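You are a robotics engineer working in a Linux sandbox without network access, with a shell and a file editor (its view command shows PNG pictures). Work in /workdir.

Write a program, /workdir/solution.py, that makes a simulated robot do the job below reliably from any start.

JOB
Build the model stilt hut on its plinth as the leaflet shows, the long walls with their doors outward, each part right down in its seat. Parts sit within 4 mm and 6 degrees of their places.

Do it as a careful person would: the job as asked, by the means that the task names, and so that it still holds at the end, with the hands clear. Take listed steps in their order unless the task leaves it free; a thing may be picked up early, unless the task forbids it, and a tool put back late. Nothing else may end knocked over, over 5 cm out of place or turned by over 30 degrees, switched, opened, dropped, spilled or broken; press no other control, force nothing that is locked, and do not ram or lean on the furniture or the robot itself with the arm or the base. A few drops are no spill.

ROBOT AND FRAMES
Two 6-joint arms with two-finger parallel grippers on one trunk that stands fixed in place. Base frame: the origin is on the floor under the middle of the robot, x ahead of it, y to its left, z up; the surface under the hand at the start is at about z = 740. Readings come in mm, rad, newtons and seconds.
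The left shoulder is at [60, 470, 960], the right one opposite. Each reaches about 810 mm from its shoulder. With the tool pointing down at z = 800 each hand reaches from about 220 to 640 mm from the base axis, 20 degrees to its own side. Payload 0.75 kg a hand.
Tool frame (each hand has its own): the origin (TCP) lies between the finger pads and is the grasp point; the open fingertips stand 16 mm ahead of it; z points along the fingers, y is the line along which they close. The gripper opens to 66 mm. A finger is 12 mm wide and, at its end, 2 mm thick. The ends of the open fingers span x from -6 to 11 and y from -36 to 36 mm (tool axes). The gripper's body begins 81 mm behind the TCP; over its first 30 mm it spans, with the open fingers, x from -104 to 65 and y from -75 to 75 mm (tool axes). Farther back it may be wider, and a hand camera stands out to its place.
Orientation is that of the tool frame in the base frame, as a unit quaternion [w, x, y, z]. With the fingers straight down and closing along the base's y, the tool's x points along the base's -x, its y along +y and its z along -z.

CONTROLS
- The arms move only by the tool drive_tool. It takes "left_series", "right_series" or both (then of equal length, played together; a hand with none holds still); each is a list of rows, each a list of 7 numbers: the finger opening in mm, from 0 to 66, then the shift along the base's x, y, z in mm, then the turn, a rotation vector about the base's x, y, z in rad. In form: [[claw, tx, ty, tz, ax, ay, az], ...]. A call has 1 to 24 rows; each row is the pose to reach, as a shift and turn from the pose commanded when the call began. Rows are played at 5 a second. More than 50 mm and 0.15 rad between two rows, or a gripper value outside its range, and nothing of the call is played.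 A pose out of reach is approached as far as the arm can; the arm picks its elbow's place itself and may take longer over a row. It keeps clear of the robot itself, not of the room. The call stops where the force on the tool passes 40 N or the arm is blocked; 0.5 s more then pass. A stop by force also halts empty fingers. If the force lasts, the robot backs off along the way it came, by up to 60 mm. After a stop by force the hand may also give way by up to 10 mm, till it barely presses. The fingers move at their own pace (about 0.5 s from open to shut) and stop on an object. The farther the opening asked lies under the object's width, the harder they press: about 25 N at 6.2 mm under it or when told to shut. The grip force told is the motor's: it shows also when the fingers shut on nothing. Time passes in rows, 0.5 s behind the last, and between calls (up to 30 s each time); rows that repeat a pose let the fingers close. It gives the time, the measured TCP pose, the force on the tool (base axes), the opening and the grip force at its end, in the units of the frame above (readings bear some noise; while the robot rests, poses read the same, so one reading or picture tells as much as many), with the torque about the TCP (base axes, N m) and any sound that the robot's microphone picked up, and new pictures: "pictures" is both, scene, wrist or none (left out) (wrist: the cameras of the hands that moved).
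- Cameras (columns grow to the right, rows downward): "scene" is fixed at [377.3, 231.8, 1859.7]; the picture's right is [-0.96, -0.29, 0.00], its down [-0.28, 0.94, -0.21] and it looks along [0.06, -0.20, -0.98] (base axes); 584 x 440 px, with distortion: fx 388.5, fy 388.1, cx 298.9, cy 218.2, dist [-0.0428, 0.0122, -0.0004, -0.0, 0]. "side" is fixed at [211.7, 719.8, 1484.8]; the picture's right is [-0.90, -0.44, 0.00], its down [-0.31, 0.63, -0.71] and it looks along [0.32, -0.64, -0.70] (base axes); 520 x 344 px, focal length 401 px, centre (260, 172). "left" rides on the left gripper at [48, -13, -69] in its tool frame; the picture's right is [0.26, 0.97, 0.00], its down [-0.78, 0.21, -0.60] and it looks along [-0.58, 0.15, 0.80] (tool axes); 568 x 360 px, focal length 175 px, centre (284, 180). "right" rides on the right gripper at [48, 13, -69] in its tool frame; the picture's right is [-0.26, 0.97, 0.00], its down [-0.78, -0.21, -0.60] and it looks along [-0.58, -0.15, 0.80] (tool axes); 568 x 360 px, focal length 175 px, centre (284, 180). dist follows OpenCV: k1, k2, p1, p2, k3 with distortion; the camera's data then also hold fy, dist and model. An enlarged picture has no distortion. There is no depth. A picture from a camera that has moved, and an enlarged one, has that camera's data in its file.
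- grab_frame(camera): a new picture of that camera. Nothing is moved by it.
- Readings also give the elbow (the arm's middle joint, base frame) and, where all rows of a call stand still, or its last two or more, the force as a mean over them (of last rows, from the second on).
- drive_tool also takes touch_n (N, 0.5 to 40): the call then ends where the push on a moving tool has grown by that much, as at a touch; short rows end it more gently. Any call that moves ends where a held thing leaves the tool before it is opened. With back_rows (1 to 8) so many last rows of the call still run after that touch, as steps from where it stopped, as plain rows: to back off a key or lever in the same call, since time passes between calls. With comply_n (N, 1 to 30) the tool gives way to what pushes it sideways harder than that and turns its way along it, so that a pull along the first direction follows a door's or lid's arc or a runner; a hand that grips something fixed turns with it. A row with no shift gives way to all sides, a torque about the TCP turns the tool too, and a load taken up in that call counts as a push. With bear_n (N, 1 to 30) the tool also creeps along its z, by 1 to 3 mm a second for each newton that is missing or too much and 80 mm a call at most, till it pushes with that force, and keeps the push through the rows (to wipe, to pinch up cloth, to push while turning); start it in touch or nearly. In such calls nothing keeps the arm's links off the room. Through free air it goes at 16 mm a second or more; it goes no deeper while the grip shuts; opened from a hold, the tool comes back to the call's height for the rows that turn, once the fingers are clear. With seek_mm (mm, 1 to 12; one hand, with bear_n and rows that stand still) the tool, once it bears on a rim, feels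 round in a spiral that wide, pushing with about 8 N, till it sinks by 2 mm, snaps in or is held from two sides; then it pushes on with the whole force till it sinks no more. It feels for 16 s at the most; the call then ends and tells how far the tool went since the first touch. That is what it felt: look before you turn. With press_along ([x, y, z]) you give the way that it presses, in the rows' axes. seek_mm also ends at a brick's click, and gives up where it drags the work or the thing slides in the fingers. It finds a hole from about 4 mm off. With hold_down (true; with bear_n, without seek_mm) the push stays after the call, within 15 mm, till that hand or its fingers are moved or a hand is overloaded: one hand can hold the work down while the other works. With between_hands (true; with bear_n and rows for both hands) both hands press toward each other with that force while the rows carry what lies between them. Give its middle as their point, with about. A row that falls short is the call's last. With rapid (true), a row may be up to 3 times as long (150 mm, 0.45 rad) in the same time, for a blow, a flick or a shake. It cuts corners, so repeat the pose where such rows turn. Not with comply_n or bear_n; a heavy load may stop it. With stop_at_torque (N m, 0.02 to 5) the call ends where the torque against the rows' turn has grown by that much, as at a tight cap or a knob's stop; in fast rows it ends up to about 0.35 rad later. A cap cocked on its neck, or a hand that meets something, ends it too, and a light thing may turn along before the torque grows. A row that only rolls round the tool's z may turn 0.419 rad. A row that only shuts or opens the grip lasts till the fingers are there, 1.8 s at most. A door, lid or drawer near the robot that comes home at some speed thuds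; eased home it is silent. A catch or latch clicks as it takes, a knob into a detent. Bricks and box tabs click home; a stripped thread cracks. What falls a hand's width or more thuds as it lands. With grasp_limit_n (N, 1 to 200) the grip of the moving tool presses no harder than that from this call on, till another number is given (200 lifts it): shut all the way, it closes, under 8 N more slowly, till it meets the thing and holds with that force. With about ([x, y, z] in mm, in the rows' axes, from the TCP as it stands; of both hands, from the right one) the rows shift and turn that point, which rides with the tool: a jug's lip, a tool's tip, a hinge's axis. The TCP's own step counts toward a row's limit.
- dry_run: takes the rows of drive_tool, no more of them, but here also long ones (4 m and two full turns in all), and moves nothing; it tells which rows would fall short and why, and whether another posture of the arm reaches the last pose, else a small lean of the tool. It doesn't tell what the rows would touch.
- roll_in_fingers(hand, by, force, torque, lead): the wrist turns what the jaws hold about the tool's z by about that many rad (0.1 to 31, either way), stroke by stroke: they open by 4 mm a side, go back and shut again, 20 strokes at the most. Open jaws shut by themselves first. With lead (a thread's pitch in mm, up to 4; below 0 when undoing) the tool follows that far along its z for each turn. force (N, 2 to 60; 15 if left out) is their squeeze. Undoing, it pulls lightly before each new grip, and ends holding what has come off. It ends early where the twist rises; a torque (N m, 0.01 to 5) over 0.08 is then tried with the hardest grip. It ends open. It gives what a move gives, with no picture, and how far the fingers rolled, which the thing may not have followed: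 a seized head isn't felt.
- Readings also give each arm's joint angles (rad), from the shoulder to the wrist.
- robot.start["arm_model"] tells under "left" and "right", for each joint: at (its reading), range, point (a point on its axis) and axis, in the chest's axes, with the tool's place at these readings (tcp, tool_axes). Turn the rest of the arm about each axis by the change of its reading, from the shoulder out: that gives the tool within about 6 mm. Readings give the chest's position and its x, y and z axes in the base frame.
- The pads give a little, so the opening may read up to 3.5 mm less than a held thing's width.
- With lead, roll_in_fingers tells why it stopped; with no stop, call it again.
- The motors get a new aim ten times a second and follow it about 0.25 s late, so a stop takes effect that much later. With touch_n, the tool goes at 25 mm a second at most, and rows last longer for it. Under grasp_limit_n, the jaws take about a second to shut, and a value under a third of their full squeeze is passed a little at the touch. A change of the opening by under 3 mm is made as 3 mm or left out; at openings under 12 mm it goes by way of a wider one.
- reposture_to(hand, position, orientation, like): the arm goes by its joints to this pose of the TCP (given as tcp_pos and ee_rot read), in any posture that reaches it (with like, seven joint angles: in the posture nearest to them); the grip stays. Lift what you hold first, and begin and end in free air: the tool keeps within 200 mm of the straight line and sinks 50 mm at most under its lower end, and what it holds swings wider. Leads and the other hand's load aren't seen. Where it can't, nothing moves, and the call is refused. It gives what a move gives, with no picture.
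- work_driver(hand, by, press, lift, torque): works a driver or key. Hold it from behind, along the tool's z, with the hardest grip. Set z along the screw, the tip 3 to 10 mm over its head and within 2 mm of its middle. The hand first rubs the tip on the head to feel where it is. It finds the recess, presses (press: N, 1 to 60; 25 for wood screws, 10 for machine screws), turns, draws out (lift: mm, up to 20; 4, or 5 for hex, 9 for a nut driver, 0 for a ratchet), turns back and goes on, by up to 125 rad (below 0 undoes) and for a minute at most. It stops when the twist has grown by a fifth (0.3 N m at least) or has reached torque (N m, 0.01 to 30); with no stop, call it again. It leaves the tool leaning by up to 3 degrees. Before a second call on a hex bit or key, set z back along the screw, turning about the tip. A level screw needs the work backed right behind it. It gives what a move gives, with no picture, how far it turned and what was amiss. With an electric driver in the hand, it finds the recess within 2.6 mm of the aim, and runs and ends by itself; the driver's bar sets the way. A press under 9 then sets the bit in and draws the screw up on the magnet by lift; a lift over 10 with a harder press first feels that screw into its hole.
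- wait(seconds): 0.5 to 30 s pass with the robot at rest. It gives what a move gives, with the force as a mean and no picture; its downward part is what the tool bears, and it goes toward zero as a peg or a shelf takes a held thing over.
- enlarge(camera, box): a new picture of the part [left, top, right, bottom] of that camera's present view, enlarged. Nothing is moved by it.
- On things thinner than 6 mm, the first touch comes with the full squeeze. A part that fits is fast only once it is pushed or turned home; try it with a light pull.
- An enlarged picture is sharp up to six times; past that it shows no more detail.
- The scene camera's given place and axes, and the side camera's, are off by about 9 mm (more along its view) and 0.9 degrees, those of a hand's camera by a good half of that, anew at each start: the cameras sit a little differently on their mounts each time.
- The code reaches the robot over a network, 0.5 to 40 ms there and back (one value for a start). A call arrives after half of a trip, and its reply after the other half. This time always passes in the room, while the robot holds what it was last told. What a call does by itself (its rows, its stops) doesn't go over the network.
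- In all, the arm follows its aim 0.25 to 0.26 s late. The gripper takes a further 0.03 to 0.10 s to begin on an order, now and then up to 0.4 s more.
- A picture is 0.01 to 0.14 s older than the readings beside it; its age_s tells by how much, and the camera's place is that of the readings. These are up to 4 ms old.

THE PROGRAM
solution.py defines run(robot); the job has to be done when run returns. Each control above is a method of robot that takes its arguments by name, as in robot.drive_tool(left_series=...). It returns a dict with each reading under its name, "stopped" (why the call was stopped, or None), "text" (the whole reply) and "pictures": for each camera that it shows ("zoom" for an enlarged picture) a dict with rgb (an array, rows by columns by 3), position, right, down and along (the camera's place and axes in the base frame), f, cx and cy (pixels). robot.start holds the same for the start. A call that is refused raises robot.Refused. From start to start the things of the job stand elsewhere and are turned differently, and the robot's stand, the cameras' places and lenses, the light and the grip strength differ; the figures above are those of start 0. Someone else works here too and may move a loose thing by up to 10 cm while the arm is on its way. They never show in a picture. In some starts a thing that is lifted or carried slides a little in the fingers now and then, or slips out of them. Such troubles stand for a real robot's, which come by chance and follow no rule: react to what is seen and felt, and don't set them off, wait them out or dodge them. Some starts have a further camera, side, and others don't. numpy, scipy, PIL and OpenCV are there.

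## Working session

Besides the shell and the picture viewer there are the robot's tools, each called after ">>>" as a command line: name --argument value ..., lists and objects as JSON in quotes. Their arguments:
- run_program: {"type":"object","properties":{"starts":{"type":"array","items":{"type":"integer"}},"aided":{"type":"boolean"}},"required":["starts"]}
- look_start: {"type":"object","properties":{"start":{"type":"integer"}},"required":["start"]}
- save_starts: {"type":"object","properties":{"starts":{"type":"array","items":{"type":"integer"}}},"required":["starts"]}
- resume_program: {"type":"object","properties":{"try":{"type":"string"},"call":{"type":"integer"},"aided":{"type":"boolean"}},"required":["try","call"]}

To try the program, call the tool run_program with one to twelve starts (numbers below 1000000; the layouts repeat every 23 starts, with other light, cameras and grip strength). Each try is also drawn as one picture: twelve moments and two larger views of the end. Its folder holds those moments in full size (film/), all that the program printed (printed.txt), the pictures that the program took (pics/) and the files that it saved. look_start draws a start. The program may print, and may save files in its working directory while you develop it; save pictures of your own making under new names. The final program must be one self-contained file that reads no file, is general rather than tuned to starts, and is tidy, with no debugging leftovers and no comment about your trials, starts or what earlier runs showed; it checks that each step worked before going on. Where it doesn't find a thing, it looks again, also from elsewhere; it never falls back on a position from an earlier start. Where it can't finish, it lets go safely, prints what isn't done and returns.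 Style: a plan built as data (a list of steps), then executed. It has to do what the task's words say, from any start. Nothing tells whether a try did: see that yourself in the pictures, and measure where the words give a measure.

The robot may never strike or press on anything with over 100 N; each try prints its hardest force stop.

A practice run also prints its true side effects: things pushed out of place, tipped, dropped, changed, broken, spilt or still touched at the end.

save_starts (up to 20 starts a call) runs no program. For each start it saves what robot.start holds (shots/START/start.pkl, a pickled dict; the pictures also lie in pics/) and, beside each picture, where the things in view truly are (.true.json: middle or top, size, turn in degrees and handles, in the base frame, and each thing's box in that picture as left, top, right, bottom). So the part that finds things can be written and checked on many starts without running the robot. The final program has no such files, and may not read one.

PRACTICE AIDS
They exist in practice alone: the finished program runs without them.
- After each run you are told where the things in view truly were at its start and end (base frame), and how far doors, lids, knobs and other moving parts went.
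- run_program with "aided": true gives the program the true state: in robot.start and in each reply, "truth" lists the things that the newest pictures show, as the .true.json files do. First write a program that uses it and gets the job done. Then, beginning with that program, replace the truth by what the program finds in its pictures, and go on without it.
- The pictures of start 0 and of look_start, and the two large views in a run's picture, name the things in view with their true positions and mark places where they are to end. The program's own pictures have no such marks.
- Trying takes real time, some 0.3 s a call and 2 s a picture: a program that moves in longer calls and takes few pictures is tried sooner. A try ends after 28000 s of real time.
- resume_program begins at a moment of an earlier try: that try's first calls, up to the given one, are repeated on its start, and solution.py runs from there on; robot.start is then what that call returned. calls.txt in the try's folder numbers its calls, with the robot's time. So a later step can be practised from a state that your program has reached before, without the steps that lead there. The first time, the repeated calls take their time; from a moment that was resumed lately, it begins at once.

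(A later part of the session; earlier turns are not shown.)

```bash
cd /workdir && cat dev/m6_*.py dev/m7_*.py
```

```text
from m5_find import *
# ---------------------------------------------------------------- one arm

UPPER_ARM, FOREARM, HAND_LENGTH = np.array([59.4, 0, 300]), 300.1, 199.9
LOWEST = np.array([-3.05, -1.815, 0.46, -3.05, -1.83, -3.05])
HIGHEST = np.array([3.05, 1.22, 3.1, 3.05, 2.2, 3.05])
WIDEST = 66.0
STIFFNESS = 1000 * np.array([43.0, 265, 227, 10, 37, 10.4])


def finger_shape(side):
    mirrored = lambda outline, z: [(x, side * y, z) for x, y in outline]
    tip = mirrored(rectangle(-2.6, 7.3, 0.2, 1.75), 16)
    root = [(-16.1, 3.8), (15.9, 2.0), (15.5, 19.2), (-13.3, 19.2)]
    behind = [mirrored(rectangle(-18, 18, 0, 22), -22), mirrored(rectangle(-26, 26, 0, 42), -81)]
    return Shape([Solid([tip, mirrored(root, -24)], "black", round_=True), Solid(behind, "black", drawn=False)])


class Kinematics:
    """Joint angles to tool poses and back, in the frame of the shoulder."""

    def __init__(self, side):
        self.sign = -side

    def links(self, q):
        s = self.sign
        upper = rot_z(s * q[0]) @ rot_y(q[1])
        fore = upper @ rot_y(q[2])
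        wrist = fore @ rot_z(s * q[3])
        tool = wrist @ rot_y(q[4]) @ rot_z(s * q[5])
        elbow = upper @ UPPER_ARM
        centre = elbow + FOREARM * fore[:, 2]
        axes = np.array([s * UP, upper[:, 1], upper[:, 1], s * fore[:, 2], wrist[:, 1], s * tool[:, 2]])
        return pose(centre + HAND_LENGTH * tool[:, 2], tool), axes, np.array([0 * UP, 0 * UP, elbow, centre, centre, centre])

    def forward(self, q):
        return self.links(q)[0]

    def jacobian(self, q):
        tool, axes, pivots = self.links(q)
        return np.vstack([np.cross(axes, tool[:3, 3] - pivots).T, axes.T])

    def backward(self, tools):
        """Joint angles for tool poses (... x 4 x 4); out of reach, the elbow's lies under its range."""
        centre = tools[..., :3, 3] - HAND_LENGTH * tools[..., :3, 2]
        upper, crook = norm(UPPER_ARM), math.atan2(UPPER_ARM[0], UPPER_ARM[2])
        cosine = (np.square(centre).sum(-1) - upper ** 2 - FOREARM ** 2) / (2 * upper * FOREARM)
        bend = np.arccos(np.clip(cosine, -1, 1))
        swing = np.arctan2(centre[..., 1], centre[..., 0])
        lift = (np.arctan2(np.hypot(centre[..., 0], centre[..., 1]), centre[..., 2])
                - np.arctan2(FOREARM * np.sin(bend), upper + FOREARM * np.cos(bend)) - crook)
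        c, s, pitch = np.cos(swing), np.sin(swing), lift + bend + crook
        fore = np.stack([np.stack([c * np.cos(pitch), s * np.cos(pitch), -np.sin(pitch)], -1), np.stack([-s, c, 0 * c], -1),
                         np.stack([c * np.sin(pitch), s * np.sin(pitch), np.cos(pitch)], -1)], -2)
        w = fore @ tools[..., :3, :3]
        return np.stack([self.sign * swing, lift, bend + crook, self.sign * np.arctan2(w[..., 1, 2], w[..., 0, 2]),
                         np.arccos(np.clip(w[..., 2, 2], -1, 1)), self.sign * np.arctan2(w[..., 2, 1], -w[..., 2, 0])], -1)


class Calibration:
    """The true joint zeros, shoulder pose and camera mount, fitted to where the hand camera saw itself."""

    SPREAD = np.r_[[0.008] * 3, [0.03] * 3, 14, 14, 1.5, 0.005, 0.005, 0.009, [5.0] * 3, [0.007] * 3]

    def __init__(self, kinematics, shoulder, mount):
        self.kinematics, self.given_shoulder, self.given_mount = kinematics, shoulder, mount
        self.sightings, self.covariance = [], np.diag(self.SPREAD ** 2)
        self.adopt(np.zeros(18))

    def adopt(self, errors):
        self.errors, self.zero = errors, errors[:6]
        self.shoulder, self.mount = self.given_shoulder @ nudge(errors[6:12]), self.given_mount @ nudge(errors[12:])

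    def tool(self, q):
        return self.shoulder @ self.kinematics.forward(q + self.zero)

    def joints(self, tools):
        return self.kinematics.backward(inverse(self.shoulder) @ tools) - self.zero

    def camera(self, q):
        """The camera's pose and how its twist depends on the errors; for q None, its pose on the tool."""
        if q is None:
            return self.mount, np.eye(18)[12:]
        tool, axes, pivots = self.kinematics.links(q + self.zero)
        camera = tool @ self.mount
        turning = lambda axes, pivots: np.c_[np.cross(axes, camera[:3, 3] - pivots) @ camera[:3, :3], axes @ camera[:3, :3]]
        slope = np.vstack([turning(axes, pivots), np.c_[camera[:3, :3], np.zeros((3, 3))], turning(np.eye(3), 0), np.eye(6)])
        return self.shoulder @ camera, slope.T

    def doubt(self, q):
        slope = self.camera(q)[1]
        return slope @ self.covariance @ slope.T

    def learn(self, q, seen, covariance):
        self.sightings = self.sightings[:8] + self.sightings[8:][-40:] + [(q, seen, np.linalg.inv(covariance))]
        for rounds in range(3):
            information = np.diag(self.SPREAD ** -2.0)
            pull = -information @ self.errors
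            for q, seen, weight in self.sightings:
                camera, slope = self.camera(q)
                miss = twist_between(camera, seen)
                weight = weight / (1 + miss @ weight @ miss / 20 * (rounds > 0))
                information, pull = information + slope.T @ weight @ slope, pull + slope.T @ weight @ miss
            self.covariance = np.linalg.inv(information)
            self.adopt(self.errors + self.covariance @ pull)


class Slack:
    """How far each joint's command has to lead it, either way, before it moves: six middles and six half widths."""

    JERK = np.array([0.0018, 0.0013, 0.0018, 0.0016, 0.0014, 0.0018])

    def __init__(self):
        self.state = np.array([0, -0.015, -0.005, 0, -0.002, 0, 0.003, 0.012, 0.007, 0.003, 0.004, 0.003])
        self.covariance = np.diag([0.006 ** 2] * 6 + [0.003 ** 2] * 6)

    def lead(self, ways):
        return self.state[:6] + ways * np.maximum(self.state[6:], 0.001)

    def leads(self, ways, present):
        """The leads that move joints these ways; the others keep their present ones, short of moving."""
        return np.where(ways, self.lead(ways), np.clip(present, self.lead(-0.85), self.lead(0.85)))

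    def loosen(self, jacobian, change):
        """Grows the doubt with a change of the commands: loads vary, and the point that the motors aim at wanders."""
        aim, turn = np.linalg.inv(jacobian)[:, :3], norm(change[:5])
        self.covariance[:6, :6] += aim @ aim.T * min(0.045 * norm(jacobian[:3] @ change), 2.0)
        self.covariance += np.diag([0.0003 ** 2 + (0.005 * turn) ** 2] * 6 + [0.0001 ** 2 + (0.0015 * turn) ** 2] * 6)

    def learn(self, ways, lag, moved):
        """Takes in by how much the joints lagged behind their commands at the end of a move."""
        went = abs(moved) > 0.0013
        ways = np.where(went, np.sign(moved), ways)
        for j in sorted(np.flatnonzero(ways), key=lambda j: not went[j]):
            row = np.eye(12)[j] + ways[j] * np.eye(12)[6 + j]
            miss = lag[j] - row @ self.state
            if went[j] or miss * ways[j] > 0:
                gain = self.covariance @ row / (row @ self.covariance @ row + self.JERK[j] ** 2)
                self.state += gain * miss
                self.covariance -= went[j] * np.outer(gain, row @ self.covariance)


class Arm:
    def __init__(self, robot, name):
        self.robot, self.name, self.side = robot, name, 1 if name == "left" else -1
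        self.kinematics, self.slack = Kinematics(self.side), Slack()
        self.shoulder = pose((60, 470 * self.side, 960))
        self.command, self.opening = self.read_pose(robot.start), WIDEST
        mount = inverse(self.command) @ camera_pose(robot.start["pictures"][name])
        self.truth = Calibration(self.kinematics, self.shoulder, mount)
        self.hand, self.bias = Frame(np.eye(4)), np.eye(4)
        self.camera = Frame(mount, self.hand)
        self.fingers = [Body("finger", finger_shape(s), np.eye(4), self.hand) for s in BOTH]
        self.read(robot.start)

    def read_pose(self, reply):
        w, x, y, z = reply[self.name + "_ee_rot"]
        return pose(reply[self.name + "_tcp_pos"], Rotation.from_quat([x, y, z, w]).as_matrix())

    def read(self, reply):
        """Takes the joint angles from a reply, refined by the finer reading of the tool's place."""
        q = np.delete(reply[self.name + "_joint angles"], 2)
        miss = gap_between(self.shoulder @ self.kinematics.forward(q), self.read_pose(reply))
        weight = 1 / np.array([0.1] * 3 + [0.0013] * 3)
        slope = self.kinematics.jacobian(q) * weight[:, None]
        self.q = q + np.linalg.solve(slope.T @ slope + np.eye(6) / 0.0007 ** 2, slope.T @ (miss * weight))
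        self.width, self.reply = reply[self.name + "_grip_width"], reply
        self.update()

    def update(self):
        self.hand.local, self.camera.local = self.truth.tool(self.q) @ self.bias, self.truth.mount
        for side, finger in zip(BOTH, self.fingers):
            finger.local = pose((0, side * self.width / 2, 0))

    def joints(self, tools):
        return self.truth.joints(tools @ inverse(self.bias))

    @property
    def commanded(self):
        return self.kinematics.backward(inverse(self.shoulder) @ self.command)

    def send(self, commands, **options):
        """Plays joint commands as rows, with more rows between those that lie too far apart."""
        tools, last = [], self.commanded
        self.slack.loosen(self.kinematics.jacobian(commands[-1]), commands[-1] - last)
        for q in commands:
            gap = gap_between(self.kinematics.forward(last), self.kinematics.forward(q))
            count = math.ceil(max(norm(gap[:3]) / 44, norm(gap[3:]) / 0.13, 0.1))
            tools += [self.shoulder @ self.kinematics.forward(step) for step in np.linspace(last, q, count + 1)[1:]]
            last = q
        while tools:
            batch, tools = tools[:24], tools[24:]
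            rows = [[float(self.opening), *map(float, gap_between(self.command, tool))] for tool in batch]
            reply = self.robot.drive_tool(**{self.name + "_series": rows}, **options)
            self.read(reply)
            self.command = batch[-1]
            if reply["stopped"]:
                self.command = self.read_pose(reply)
                return reply["stopped"]
        return None

    def follow(self, path, learn=True, hold=0):
        """Moves through joint angles, each joint's command leading it by its slack."""
        start, at, ways, present, commands = self.q, self.q, np.zeros(6), self.commanded - self.q, []
        for q in path:
            moving = abs(q - at) > 0.0007
            ways, at = np.where(moving, np.sign(q - at), ways), np.where(moving, q, at)
            commands.append(q + self.slack.leads(ways, present))
        stopped = self.send(commands + [commands[-1]] * hold)
        if learn and not stopped:
            self.slack.learn(ways, commands[-1] - self.q, self.q - start if len(path) < 5 else ways)
        return stopped

    def creep(self, goal, point, care, learn=True):
        """One short step toward a pose, by only those joints whose jerk costs less than it gains; care weighs the misses."""
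        now, slope = self.hand.world, self.kinematics.jacobian(self.q + self.truth.zero)
        slope[:3] += np.cross(slope[3:].T, now[:3, :3] @ point).T
        miss = np.r_[apply(goal, point) - apply(now, point), gap_between(now, goal)[3:]] * care
        slope, present, options = slope * care[:, None], self.commanded - self.q, []
        for used in itertools.product((0, 1), repeat=6):
            step = np.linalg.lstsq(slope * used, miss, rcond=None)[0] * used
            crossing = self.slack.leads(np.sign(step), present) - present
            jerks = used * (np.square(self.slack.JERK) + np.square(0.2 * crossing))
            options.append((np.square(miss - slope @ step).sum() + np.square(slope).sum(0) @ jerks, step))
        step = min(options, key=lambda option: option[0])[1]
        return self.follow([self.q + step], learn) if step.any() else None

    def repost(self, q):
        """Goes to a posture by the robot's own means, after which the commanded pose is known exactly."""
        tool = self.shoulder @ self.kinematics.forward(q)
        x, y, z, w = Rotation.from_matrix(tool[:3, :3]).as_quat()
        self.read(self.robot.reposture_to(hand=self.name, position=tool[:3, 3].tolist(), orientation=[w, x, y, z],
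                                          like=np.insert(q, 2, 0).tolist()))
        self.command = tool
from m6_arm import *
from tracing import note, show  # dev
# ---------------------------------------------------------------- what stands where


class Trouble(Exception):
    """Things aren't as they should be; the step has to begin again."""


def planar(body, shift, turn, rise=0.05, lean=0.05):
    """Covariance, in a body's own axes, of sliding and turning on a level surface."""
    axes = np.kron(np.eye(2), body.world[:3, :3])
    return axes.T @ spread(shift, turn, rise, lean) @ axes


def footprint(body):
    return cv2.convexHull(body.corners[:, :2].astype(np.float32))


def common_area(a, b):
    return cv2.intersectConvexConvex(footprint(a), footprint(b))[0]


class Site:
    """The table and the things on it, as the cameras show them."""

    def __init__(self, robot):
        self.robot, self.lenses = robot, robot.start["pictures"]
        self.scene = Frame(camera_pose(self.lenses["scene"]))
        self.table = Body("table", SHAPES["table"], upright(570, 0, TABLE_Z))
        self.things, self.refuted, self.suspects = [], [], []

    def named(self, *kinds):
        return [thing for thing in self.things if thing.name in kinds]

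    @property
    def plinth(self):
        return self.named("plinth")[0]

    def enlarge(self, camera, middle, zoom):
        size = np.array(self.lenses[camera]["rgb"].shape[1::-1])
        part = np.rint(size / zoom).astype(int)
        corner = np.clip(np.rint(middle - part / 2).astype(int), 0, size - part)
        return self.robot.enlarge(camera=camera, box=[*corner.tolist(), *(corner + part).tolist()])["pictures"]["zoom"]

    def panorama(self, camera, frame):
        """The tints of a sharp picture of as much of the table as a camera has in view."""
        whole = self.robot.grab_frame(camera=camera)["pictures"][camera]
        shot, distance = Shot(whole, frame), 1.1 * (frame.world[2, 3] - TABLE_Z)
        zoom = float(np.clip(distance / shot.f, 2, 3.5))
        area = [(x, y, 0) for x in range(-340, 341, 20) for y in range(-700, 701, 20)]
        wanted = shot.project(apply(self.table.world, area + [(x, y, 260) for x in (200, 280) for y in range(-300, 301, 20)]))
        pitch = 0.9 * shot.size / zoom
        wanted = wanted[shot.holds(wanted, 0.05 * shot.size * (frame is not self.scene))]
        cells = np.unique((wanted - wanted.min(0)) // pitch, axis=0)
        tiles = [self.enlarge(camera, wanted.min(0) + (cell + 0.5) * pitch, zoom) for cell in cells]
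        return Tints(Shot(stitch(whole, tiles), frame), distance)

    def spots(self, pitch, anywhere):
        """Points all over the table before the leaflet; if anywhere, also on the things that stand there."""
        spots = apply(self.table.world, [(x, y, 0) for x in range(-296, 297, pitch) for y in range(-600, 601, pitch)])
        for leaflet in self.named("leaflet"):
            x, y, _ = apply(inverse(leaflet.world), spots).T
            spots = spots[(x < 0) | (abs(y) > leaflet.shape.high[1])]
        if not anywhere:
            return spots
        relief = Relief([thing for thing in self.things if thing.name != "leaflet"])
        levels = [np.c_[spots[:, :2], relief.heights(spots, margin)] for margin in (0, 14)]
        return np.vstack([levels[0], levels[1][levels[1][:, 2] > levels[0][:, 2] + 8]])

    def rate(self, tints, body):
        """Fits a body to the picture and tells how well its edges and colours agree, up to 2."""
        others = [thing for thing in self.things if thing is not body] + [self.table]
        doubt = planar(body, 4, 6) if body.parent is None else spread(0.5, 0.1, 0.05, 2)
        fit = Fit([(tints.shot, [body])], {body: doubt}, others).search((3.0,), 300, 150).settle((6, 3))
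        stamp = Stamp(tints.shot, body, others)
        return (fit.support(body)[0] + float(stamp.scores(tints, stamp.anchor[None])[0])) * min(1.0, 0.3 + stamp.in_view)

    def lacking(self, kind):
        return KIT.get(kind, 1) - len(self.named(kind))

    def find(self, tints, kind, anyhow=False, hidden_by=()):
        """Adds the missing things of a kind that the picture shows standing on the table or, if anyhow, resting in any way."""
        while self.lacking(kind):
            tints.cover(self.things + list(hidden_by), self.table)
            rests = RESTS[kind] if anyhow else [STANDING]
            spots = self.spots(8 if kind == "plinth" else 4, anyhow)
            places = likely_poses(tints, kind, rests, spots, 3 + 2 * len(rests) + 3 * self.lacking(kind))
            if kind == "flag":
                places += [place @ upright(0, 0, 0, turn * DEG) for place in places[:1] for turn in range(15, 360, 15) if place[2, 2] > 0.99]
            if not self.adopt(tints, kind, [Body(kind, SHAPES[kind], place) for place in places], 0.85):
                return

    def find_in_rack(self, tints):
        for rack in self.named("rack") if self.lacking("stilt") else ():
            tints.cover([], self.table)
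            self.adopt(tints, "stilt", [Body("stilt", SHAPES["stilt"], pose((46 * i, 0, RACK_FLOOR)), rack) for i in range(-2, 3)], 0.7)

    def adopt(self, tints, kind, hopefuls, least):
        """Takes the best rated of some bodies for real, as many as are missing; tells whether it took any."""
        rated = sorted(((self.rate(tints, body), body) for body in hopefuls), key=lambda item: -item[0])
        note(kind, [(round(r, 2), *b.world[:3, 3].round().astype(int).tolist(), round(lean_of(b.world) / DEG)) for r, b in rated[:self.lacking(kind) + 2]])  # dev
        before = len(self.things)
        for rating, body in rated:
            if rating > max(least, 0.7 * rated[0][0]) and self.lacking(kind) and not self.clashes(body):
                self.things.append(body)
                body.sure = rating > least + 0.45
                body.rating = rating  # dev
        return len(self.things) > before

    def clashes(self, body):
        """Whether a body would be where another one is, or where a closer look has shown none."""
        bottom = body.corners[:, 2].min()
        rivals = [other for other in self.things if not body.rides_on(other) and other.corners[:, 2].max() > bottom + 12]
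        overlaps = (common_area(body, other) / cv2.contourArea(footprint(body)) for other in rivals)
        return (max(overlaps, default=0) > (0.15 if bottom < TABLE_Z + 10 else 0.6)
                or any(other.name == body.name and abs(other.corners - body.corners).max() < 5 for other in self.refuted))

    def forget(self, body):
        self.things = [thing for thing in self.things if not thing.rides_on(body)]

    def follow_plinth(self, tints):
        """Finds the plinth again, with what stands on it, if it has been moved."""
        plinth, given = self.plinth, self.plinth.local
        tints.cover([], self.table)
        best = self.rate(tints, plinth), plinth.local
        for plinth.local in likely_poses(tints, "plinth", [STANDING], self.spots(8, False), 8) if best[0] < 1.4 else ():
            best = max(best, (self.rate(tints, plinth), plinth.local), key=lambda item: item[0])
        note("  plinth", best[0], gap_between(given, best[1]) * [1, 1, 1, 57, 57, 57])  # dev
        plinth.local = best[1] if norm(best[1][:3, 3] - given[:3, 3]) > 3 else given

    def check(self, tints):
        """Follows the things off the plinth, and forgets those that the picture doesn't bear out."""
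        tints.cover([], self.table)
        for thing in [thing for thing in self.things if thing.name != "leaflet" and not thing.rides_on(self.plinth)]:
            given, corners = thing.local, thing.corners
            hidden = Stamp(tints.shot, thing, self.things).in_view < 0.5
            rating = self.rate(tints, thing) + 0.2 * (thing.parent is not None)
            if hidden or abs(thing.corners - corners).max() < 4:
                thing.local = given
            if rating < 0.8 and not hidden:
                note("  gone", thing.name, thing.world[:3, 3], rating)  # dev
                self.forget(thing)
            elif rating < 1.1:
                thing.sure = False

    def complete(self, tints, hidden_by=()):
        """Looks for all that is missing."""
        self.find(tints, "rack", False, hidden_by)
        self.find_in_rack(tints)
        for kind in KIT:
            self.find(tints, kind, True, hidden_by)
        show("review", Fit([(tints.shot, self.things + [self.table])], {}).settle((3,)))  # dev

    @property
    def whole(self):
        return not any(map(self.lacking, KIT))

    def find_leaflet(self, shot):
        """Tries the stand all along the back of the table and keeps the place where its rim shows best."""
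        leaflet = Body("leaflet", SHAPES["leaflet"], self.table.world @ upright(90, 0, 0))
        corners = leaflet.shape.solids[0].corners[[0, 3, 7, 4]]
        rim = np.concatenate([np.linspace(a, b, 40)[2:-2] for a, b in zip(corners, np.roll(corners, -1, 0))]).reshape(4, -1, 3)
        places = [self.table.world @ upright(x, y, 0, yaw * DEG)
                  for x in range(20, 170, 5) for y in range(-250, 251, 6) for yaw in range(-6, 7, 2)]
        pixels = shot.project(np.einsum("nij,skj->nski", np.array(places), np.c_["-1", rim, np.ones((4, 36, 1))])[..., :3])
        across = unit(pixels[:, :, -1:] - pixels[:, :, :1])[..., ::-1] * (1, -1)
        slopes = [look_up(image, pixels.reshape(len(places), -1, 2)).reshape(-1, 4, 36, 3) for image in shot.slope(3.0)[:2]]
        change = np.linalg.norm(slopes[0] * across[..., :1] + slopes[1] * across[..., 1:], axis=-1)
        scores = np.sqrt((change / (change + 0.1)).mean(2) + 0.05).sum(1)
        results = []
        for i in np.argsort(-scores)[:12]:
            leaflet.local = places[i]
            fit = Fit([(shot, [leaflet])], {leaflet: planar(leaflet, 4, 1)}, self.things + [self.table]).settle((8, 4))
            results.append((fit.support(leaflet)[0] + scores[i], leaflet.local))
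        note("leaflet", [(round(float(r), 2), *m[:2, 3].round().tolist()) for r, m in results[:5]])  # dev
        leaflet.local = max(results, key=lambda item: item[0])[1]
        self.things.append(leaflet)

    def level_camera(self, shot):
        """Corrects the scene camera's height and lean by the known sizes of the things, which all stand on the table."""
        things = [thing for thing in self.things if thing.name != "leaflet"]
        free = {thing: planar(thing, 15, 2) for thing in things if thing.parent is None}
        free[self.scene] = planar(self.scene, 0.1, 0.01, 10, 0.7)
        Fit([(shot, things)], free, self.things + [self.table]).settle((6, 3, 3))

    def first_survey(self):
        tints = self.panorama("scene", self.scene)
        self.table.local = tints.table_pose()
        for kind in ("plinth", "rack"):
            self.find(tints, kind)
        if self.lacking("plinth"):
            raise Trouble("the plinth isn't to be seen")
        self.level_camera(tints.shot)
        self.table.local = tints.table_pose()
        self.find_leaflet(tints.shot)
        self.find_in_rack(tints)
        for kind in KIT:
            if kind != "stilt":
                self.find(tints, kind)
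        self.level_camera(tints.shot)
        self.table.local = tints.table_pose()
        show("survey", Fit([(tints.shot, self.things + [self.table])], {}).settle((3,)))  # dev

    def hand_shot(self, arm, target=None, zoom=1.0):
        """A picture from a hand's camera, enlarged round a point if one is given."""
        if target is None:
            return Shot(self.robot.grab_frame(camera=arm.name)["pictures"][arm.name], arm.camera)
        middle = Shot(self.lenses[arm.name], arm.camera).project(target)
        return Shot(self.enlarge(arm.name, middle, zoom), arm.camera)

    def sight_fingers(self, arm):
        """Finds how the camera sits on the hand from the outline of the fingers."""
        shot = self.hand_shot(arm, apply(arm.hand.world, (0, 0, 0)), 2.0)
        free = {arm.camera: arm.truth.doubt(None) + spread(0.3, 0.1)}
        fit = Fit([(shot, arm.fingers)], free, [self.table]).search((12.0, 6.0, 3.0)).settle((8, 4, 3))
        support = fit.support(*arm.fingers)[0]
        show("fingers", fit)  # dev
        if support > 0.6:
            arm.truth.learn(None, *fit.evidence(arm.camera, spread(0.15, 0.1)))
        arm.update()
        return support > 0.6

    def sight_room(self, arm):
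        """Finds where a hand truly is from the things that its camera sees."""
        shot, best = self.hand_shot(arm), (0.0, None)
        things, doubt = [thing for thing in self.things if thing.name != "leaflet"], arm.truth.doubt(arm.q) + spread(1, 0.3)
        given, random = arm.camera.world, np.random.default_rng(1)
        for attempt in range(8):
            shot.frame = Frame(given @ nudge(random.multivariate_normal(np.zeros(6), doubt) * (attempt > 0)))
            fit = Fit([(shot, things)], {shot.frame: doubt}, self.things + arm.fingers + [self.table])
            support, count = fit.search((8.0, 5.0, 3.0)).settle((10, 4, 3)).support(*things)
            if support > best[0] and count > 60:
                best = support, fit.evidence(shot.frame, spread(0.4, 0.08))
            if best[0] > 0.68:
                break
        show("room", fit)  # dev
        note("room", attempt, round(best[0], 2), best[1] and twist_between(given, best[1][0]) * [1, 1, 1, 57, 57, 57])  # dev
        if best[0] > 0.55:
            arm.truth.learn(arm.q, *best[1])
        arm.update()
        return best[0] > 0.55
```

```bash
cd /workdir && cat dev/m8_*.py
```

```text
from m7_site import *
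# ---------------------------------------------------------------- room for the hand

FINGER_RINGS = [(16, -2.6, 7.3, 0.2, 1.75), (-24, -16.1, 16.5, 0.2, 19.5), (-52, -27, 27, 0.2, 29), (-78, -25, 25, 0.2, 39)]
REACH = 597.0
SPARE_ANGLE = np.array([0.07, 0.04, 0.07, 0.07, 0.07, 0.07])


def skin(x0, x1, y0, y1, z0, z1, pitch):
    """Points all over a box."""
    lines = [np.linspace(a, b, math.ceil(abs(b - a) / pitch) + 1) for a, b in ((x0, x1), (y0, y1), (z0, z1))]
    points = np.stack(np.meshgrid(*lines), -1).reshape(-1, 3)
    on_face = ((points == (x0, y0, z0)) | (points == (x1, y1, z1)))[:, :2 + (z0 != z1)]
    return points[on_face.any(1)]


def finger_points():
    rings, heights = np.array(FINGER_RINGS[::-1]), (16, 13, 9, 5, 0, -5, -11, -17, -24, -31, -38, -45, -52, -60, -69, -78)
    one = np.vstack([skin(*(np.interp(z, rings[:, 0], column) for column in rings.T[1:]), z, z, 6 - z / 12) for z in heights])
    return np.vstack([one, one * (1, -1, 1)])


def palm_points(side):
    boxes = [(-32, 28, -79, 79, -108, -78), (28, 64, -13 * side - 13, -13 * side + 13, -97, -70),
             (-112, -58, -27, 27, -139, -99), (-58, 22, -34, 34, -139, -108), (-34, 34, -38, 38, -235, -139)]
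    return np.vstack([skin(*b, 16 if b[5] > -139 else 25) for b in boxes])


FINGER_POINTS, PALM_POINTS = finger_points(), {side: palm_points(side) for side in BOTH}


def placed_fingers(tools, openings):
    apart = np.sign(FINGER_POINTS[:, 1:2]) * (np.reshape(openings, (-1, 1)) / 2 * tools[:, :3, 1])[:, None]
    return placed(tools, FINGER_POINTS) + apart


def forearms(arm, tools):
    """Points along the forearm for each tool pose."""
    wrist, lift = tools[:, :3, 3] - HAND_LENGTH * tools[:, :3, 2], arm.truth.joints(tools)[:, 1:2]
    outward, (a, _, b) = unit((wrist - arm.shoulder[:3, 3]) * (1, 1, 0)), UPPER_ARM
    elbow = arm.shoulder[:3, 3] + outward * (a * np.cos(lift) + b * np.sin(lift)) + UP * (b * np.cos(lift) - a * np.sin(lift))
    return np.linspace(wrist, elbow, 10, axis=1)


def hand_lift(relief, arm, tools, openings, margin):
    """By how much a hand has to rise from each pose to keep a margin from everything."""
    return np.max([relief.lift(placed_fingers(tools, openings), margin, 1.0), relief.lift(forearms(arm, tools), 44, 45),
                   relief.lift(placed(tools, PALM_POINTS[arm.side]), 8 if margin < 4 else 12, 2 + margin)], axis=0)


def strain(arm, tools, caution=1.0):
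    """The cost of tool poses to an arm: infinite out of reach, high near the ends of the joints' ranges."""
    q = arm.truth.joints(tools) + arm.truth.zero
    room = np.minimum(q - LOWEST, HIGHEST - q)
    room[..., 4] = np.minimum(room[..., 4], q[..., 4] - 0.15)
    wrist = tools[..., :2, 3] - HAND_LENGTH * tools[..., :2, 2] - arm.shoulder[:2, 3]
    cost = 1.5 * np.exp(-np.maximum(room, 0) / 0.17).sum(-1) + 0.5 * (np.arccos(np.clip(-tools[..., 2, 2], -1, 1)) / (45 * DEG)) ** 2
    return np.where((room > caution * SPARE_ANGLE).all(-1) & (np.linalg.norm(wrist, axis=-1) > 170), cost, np.inf)


def raised(tools, heights):
    tools = tools.copy()
    tools[..., 2, 3] += heights
    return tools


def lifted(arm, tool, height):
    """A tool pose raised, and drawn toward the shoulder as far as it takes to keep it in reach."""
    tool = raised(tool, height)
    wrist = tool[:3, 3] - HAND_LENGTH * tool[:3, 2] - arm.truth.shoulder[:3, 3]
    excess = norm(wrist[:2]) - math.sqrt(REACH ** 2 - wrist[2] ** 2)
    return shifted(tool, -max(excess, 0) * unit(wrist * (1, 1, 0)))


def rate_tools(arm, relief, tools, openings, rise, spare=0.0, caution=1.0):
    """Costs of tool poses that the hand has to leave straight upward, and how far above each it may have to stay."""
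    keys = np.round(np.c_[tools.reshape(-1, 16), openings] + 0.00123, 2)
    first, back = np.unique(keys, axis=0, return_index=True, return_inverse=True)[1:]
    tools, openings, back = tools[first], np.minimum(openings[first], WIDEST), back.ravel()
    cost, lift = np.maximum(strain(arm, tools, caution), strain(arm, raised(tools, rise), caution)), np.zeros(len(tools))
    rows = np.flatnonzero(np.isfinite(cost))
    extra = np.full(len(tools), np.inf)
    for margin, penalty in ((0, 4.0), (1, 2.5), (2, 1.2), (4, 0.4), (7, 0.0))[2 * (caution == 1):]:
        needed = np.maximum(hand_lift(relief, arm, tools[rows], openings[rows], margin), 0)
        rows, needed = rows[needed <= spare], needed[needed <= spare]
        price = penalty + 0.5 * (needed > 0) + 1.5 * needed / max(spare, 1)
        better = price < extra[rows]
        extra[rows[better]], lift[rows[better]] = price[better], needed[better]
    return (cost + extra)[back], lift[back]


# ---------------------------------------------------------------- grasps

TILTS = np.array([0, 12, 23, 32, 40, 46, 51, 57]) * DEG
PAD = np.array([(2.35 + x - 0.06 * (16 - z), 0, z) for z in np.arange(-5, 16, 2.0) for x in np.arange(-11, 12, 2.0)
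                if abs(x) < 5 + 0.28 * (16 - z)])
TIP, PAD_MIDDLE = np.array([2.35, 0, 16]), np.array([1.5, 0, 7])


def grip(axis, x, y, z, yaw=0.0, at=(0, 0)):
    """A box of a part whose two faces across this axis take the finger pads."""
    low, high = np.array([(-r, r) if np.isscalar(r) else r for r in (x, y, z)], float).T
    return upright(*at, 0, yaw) @ pose((low + high) / 2), (high - low) / 2, axis


GRIPS = dict(
    plinth=[grip(1, 4.5, 4, (PLINTH_TOP, PLINTH_TOP + 7), i * 30 * DEG, at) for i in range(6) for at in BOAT_PEGS + STAIR_PEGS],
    stilt=[grip(1, 5.6, 6.95, (22, 66), i * 15 * DEG) for i in range(12)],
    flag=[grip(1, 5.6, 6.9, (22, 60), i * 15 * DEG) for i in range(12)],
    beam=[grip(0, 8.95, 45, (0, BEAM_TOP))] + [grip(2, 8.95, y, (0, BEAM_TOP)) for y in (22, (34, 56.6), (-56.6, -34))],
    deck=[grip(1, 60, 28.15, (0, DECK_TOP))],
    wall=[grip(1, 29, 7.05, (0, WALL_TOP))] + [grip(2, x, 7.05, (0, WALL_TOP)) for x in (22, (34, 53.9), (-53.9, -34))]
    + [grip(1, x, (-7.05, 10.55), (0, 46)) for x in ((42, 53.9), (-53.9, -42))],
    end=[grip(axis, 6.95, 20.65, (0, 49)) for axis in range(3)],
    railing=[grip(0, 5.85, 45, (24.1, 31.8)), grip(2, 5.85, 45, (0, 31.8)), grip(0, 8, 45, (0, 7.6))],
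    roof=[grip(1, 27.6, 6.8, (33.9, 44.4)), grip(0, 27.85, 14, (0, 29)), grip(2, 27.6, 6.8, (0, 44.4))],
    boat=[grip(1, 20, 13, (0, 14.1)), grip(0, 13.8, 7.8, (14.1, 23.2)), grip(2, 13.8, 7.8, (0, 23.2))],
    stairs=[grip(0, 15, (-13, 30.2), (0, 29.6)), grip(0, 15, (4.5, 30.2), (20, 49.3))]
    + [grip(1, 15, (-30.2 + 8.66 * i, 30.2), (9.87 * i, 9.87 * (i + 1))) for i in range(2, 7)])


def poses_of(positions, rotations):
    poses = np.tile(np.eye(4), (len(positions), 1, 1))
    poses[:, :3, :3], poses[:, :3, 3] = rotations, positions
    return poses


def on_faces(kind, rest, centre, half, axis):
    """Tool poses with the pads on two faces of a resting part, with their widths and costs."""
    level = unit(np.cross(centre[:3, axis], UP))
    length, height = abs(level @ centre[:3, :3]) @ half, abs(centre[2, :3]) @ half
    bites = sorted({min(bite, 2 * height - 1.2) for bite in (9, 15, 24, 38)})
    steps = np.linspace(-1, 1, 2 * int(length // 11) + 1) * (length - 7) * (length >= 11)
    for tilt, way in itertools.product(np.union1d(-TILTS, TILTS), BOTH):
        closing = way * centre[:3, axis]
        ahead = math.sin(tilt) * level + math.cos(tilt) * np.cross(centre[:3, axis], level)
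        rotation = np.array([np.cross(closing, ahead), closing, ahead]).T
        lowest = (rotation @ TIP)[2] - 5 * abs(rotation[2, 0])
        spots = np.array([centre[:3, 3] + (step - rotation @ (2, 0, 8) @ level) * level + (height - bite - lowest) * UP
                          for step in steps for bite in bites])
        tools = poses_of(spots - np.outer((spots - centre[:3, 3]) @ closing, closing), rotation)
        pads = placed(tools, PAD)
        on = (abs(placed(inverse(centre), pads)) <= half + 1e-6).all(-1)
        area = 4.0 * on.sum(1)
        touch = (pads * on[..., None]).sum(1) / (on.sum(1)[:, None] + 1e-9)
        lever = np.linalg.norm(touch - apply(rest, SHAPES[kind].centre), axis=1)
        cost = 70 / (area + 1) + (lever / 36) ** 2
        yield tools[area > 30], np.full(len(tools), 2 * half[axis])[area > 30], cost[area > 30]


def clear_of_itself(kind, place, tools, openings):
    """Whether the hand can come down on a part at a place and leave it upward, for tool poses in the part's frame."""
    part, tools = Body(kind, SHAPES[kind], place), place @ tools
    relief = Relief([part], np.rint(part.middle[:2] - 120), (240, 240))
    return (relief.lift(placed_fingers(tools, openings), 0, 0.5) < 0) & (relief.lift(placed(tools, PALM_POINTS[1]), 8, 4) < 0)


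class Grasps:
    """Ways to hold a part: tool poses in its frame, widths, costs and the tool poses in which the fingers close."""

    def __init__(self, kind, tools, widths, costs, entries=None):
        self.kind, self.tools, self.widths, self.costs = kind, tools, widths, costs
        self.entries = tools if entries is None else entries

    @classmethod
    def of(cls, kind, rests, slant=0.2):
        """The grasps from above on a part in any of these resting poses, on faces that slant no more than so much."""
        found = [(inverse(rest) @ tools, widths, costs) for rest in rests for centre, half, axis in GRIPS[kind]
                 if abs((rest @ centre)[2, axis]) < slant for tools, widths, costs in on_faces(kind, rest, rest @ centre, half, axis)]
        return cls(kind, *(np.concatenate(column) for column in zip((np.zeros((0, 4, 4)), [], []), *found)))

    def __len__(self):
        return len(self.tools)

    def some(self, rows):
        return Grasps(self.kind, self.tools[rows], self.widths[rows], self.costs[rows], self.entries[rows])

    def priced(self, extra):
        return Grasps(self.kind, self.tools, self.widths, self.costs + extra, self.entries).some(np.isfinite(extra))

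    def joined(self, others):
        columns = zip(*((g.tools, g.widths, g.costs, g.entries) for g in [self, *others]))
        return Grasps(self.kind, *map(np.concatenate, columns))

    def varied(self):
        """The cheapest grasp of each orientation."""
        order = np.argsort(self.costs)
        firsts = np.unique(np.round(self.tools[order, :3, :3] + 0.00123, 2), axis=0, return_index=True)[1]
        return self.some(order[np.sort(firsts)[:60]])

    def suited(self, rest, slant=0.2):
        """Those that can take the part or put it down in this resting pose."""
        heights = (rest @ self.tools)[:, 2]
        level = self.some((abs(heights[:, 1]) < slant) & (heights[:, 2] < -math.cos(62 * DEG)))
        return level.some(clear_of_itself(self.kind, rest, level.tools, level.widths + 2.4))

    def askew(self, place, lean, twist):
        """The narrow ones, begun with the hand leaning across the part or twisted; the closing fingers draw it into line."""
        narrow = self.some(self.widths < (20 if twist else 30))
        tools = place @ narrow.tools
        turned = np.array([rot_z(twist) @ rot(lean * unit(np.cross(r[:, 1], UP))) @ r for r in tools[:, :3, :3]]).reshape(-1, 3, 3)
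        entries = inverse(place) @ poses_of(tools[:, :3, 3] + (tools[:, :3, :3] - turned) @ PAD_MIDDLE, turned)
        askew = Grasps(self.kind, narrow.tools, narrow.widths, narrow.costs + 1 + 5 * abs(lean) + 5 * abs(twist), entries)
        return askew.some(clear_of_itself(self.kind, place, entries, narrow.widths + 9 + 18 * abs(twist)))


POINTINGS = np.array([rot_z(heading * DEG) @ rot_y(math.pi - tilt * DEG) @ rot_z(roll * DEG) for tilt in (0, 15, 28, 40)
                      for heading in range(0, 360, 20 if tilt else 360) for roll in range(0, 360, 30)])


def pointing_at(point):
    """Tool poses of many orientations with the shut fingertips at a point."""
    return poses_of(point - POINTINGS @ TIP, POINTINGS)
```

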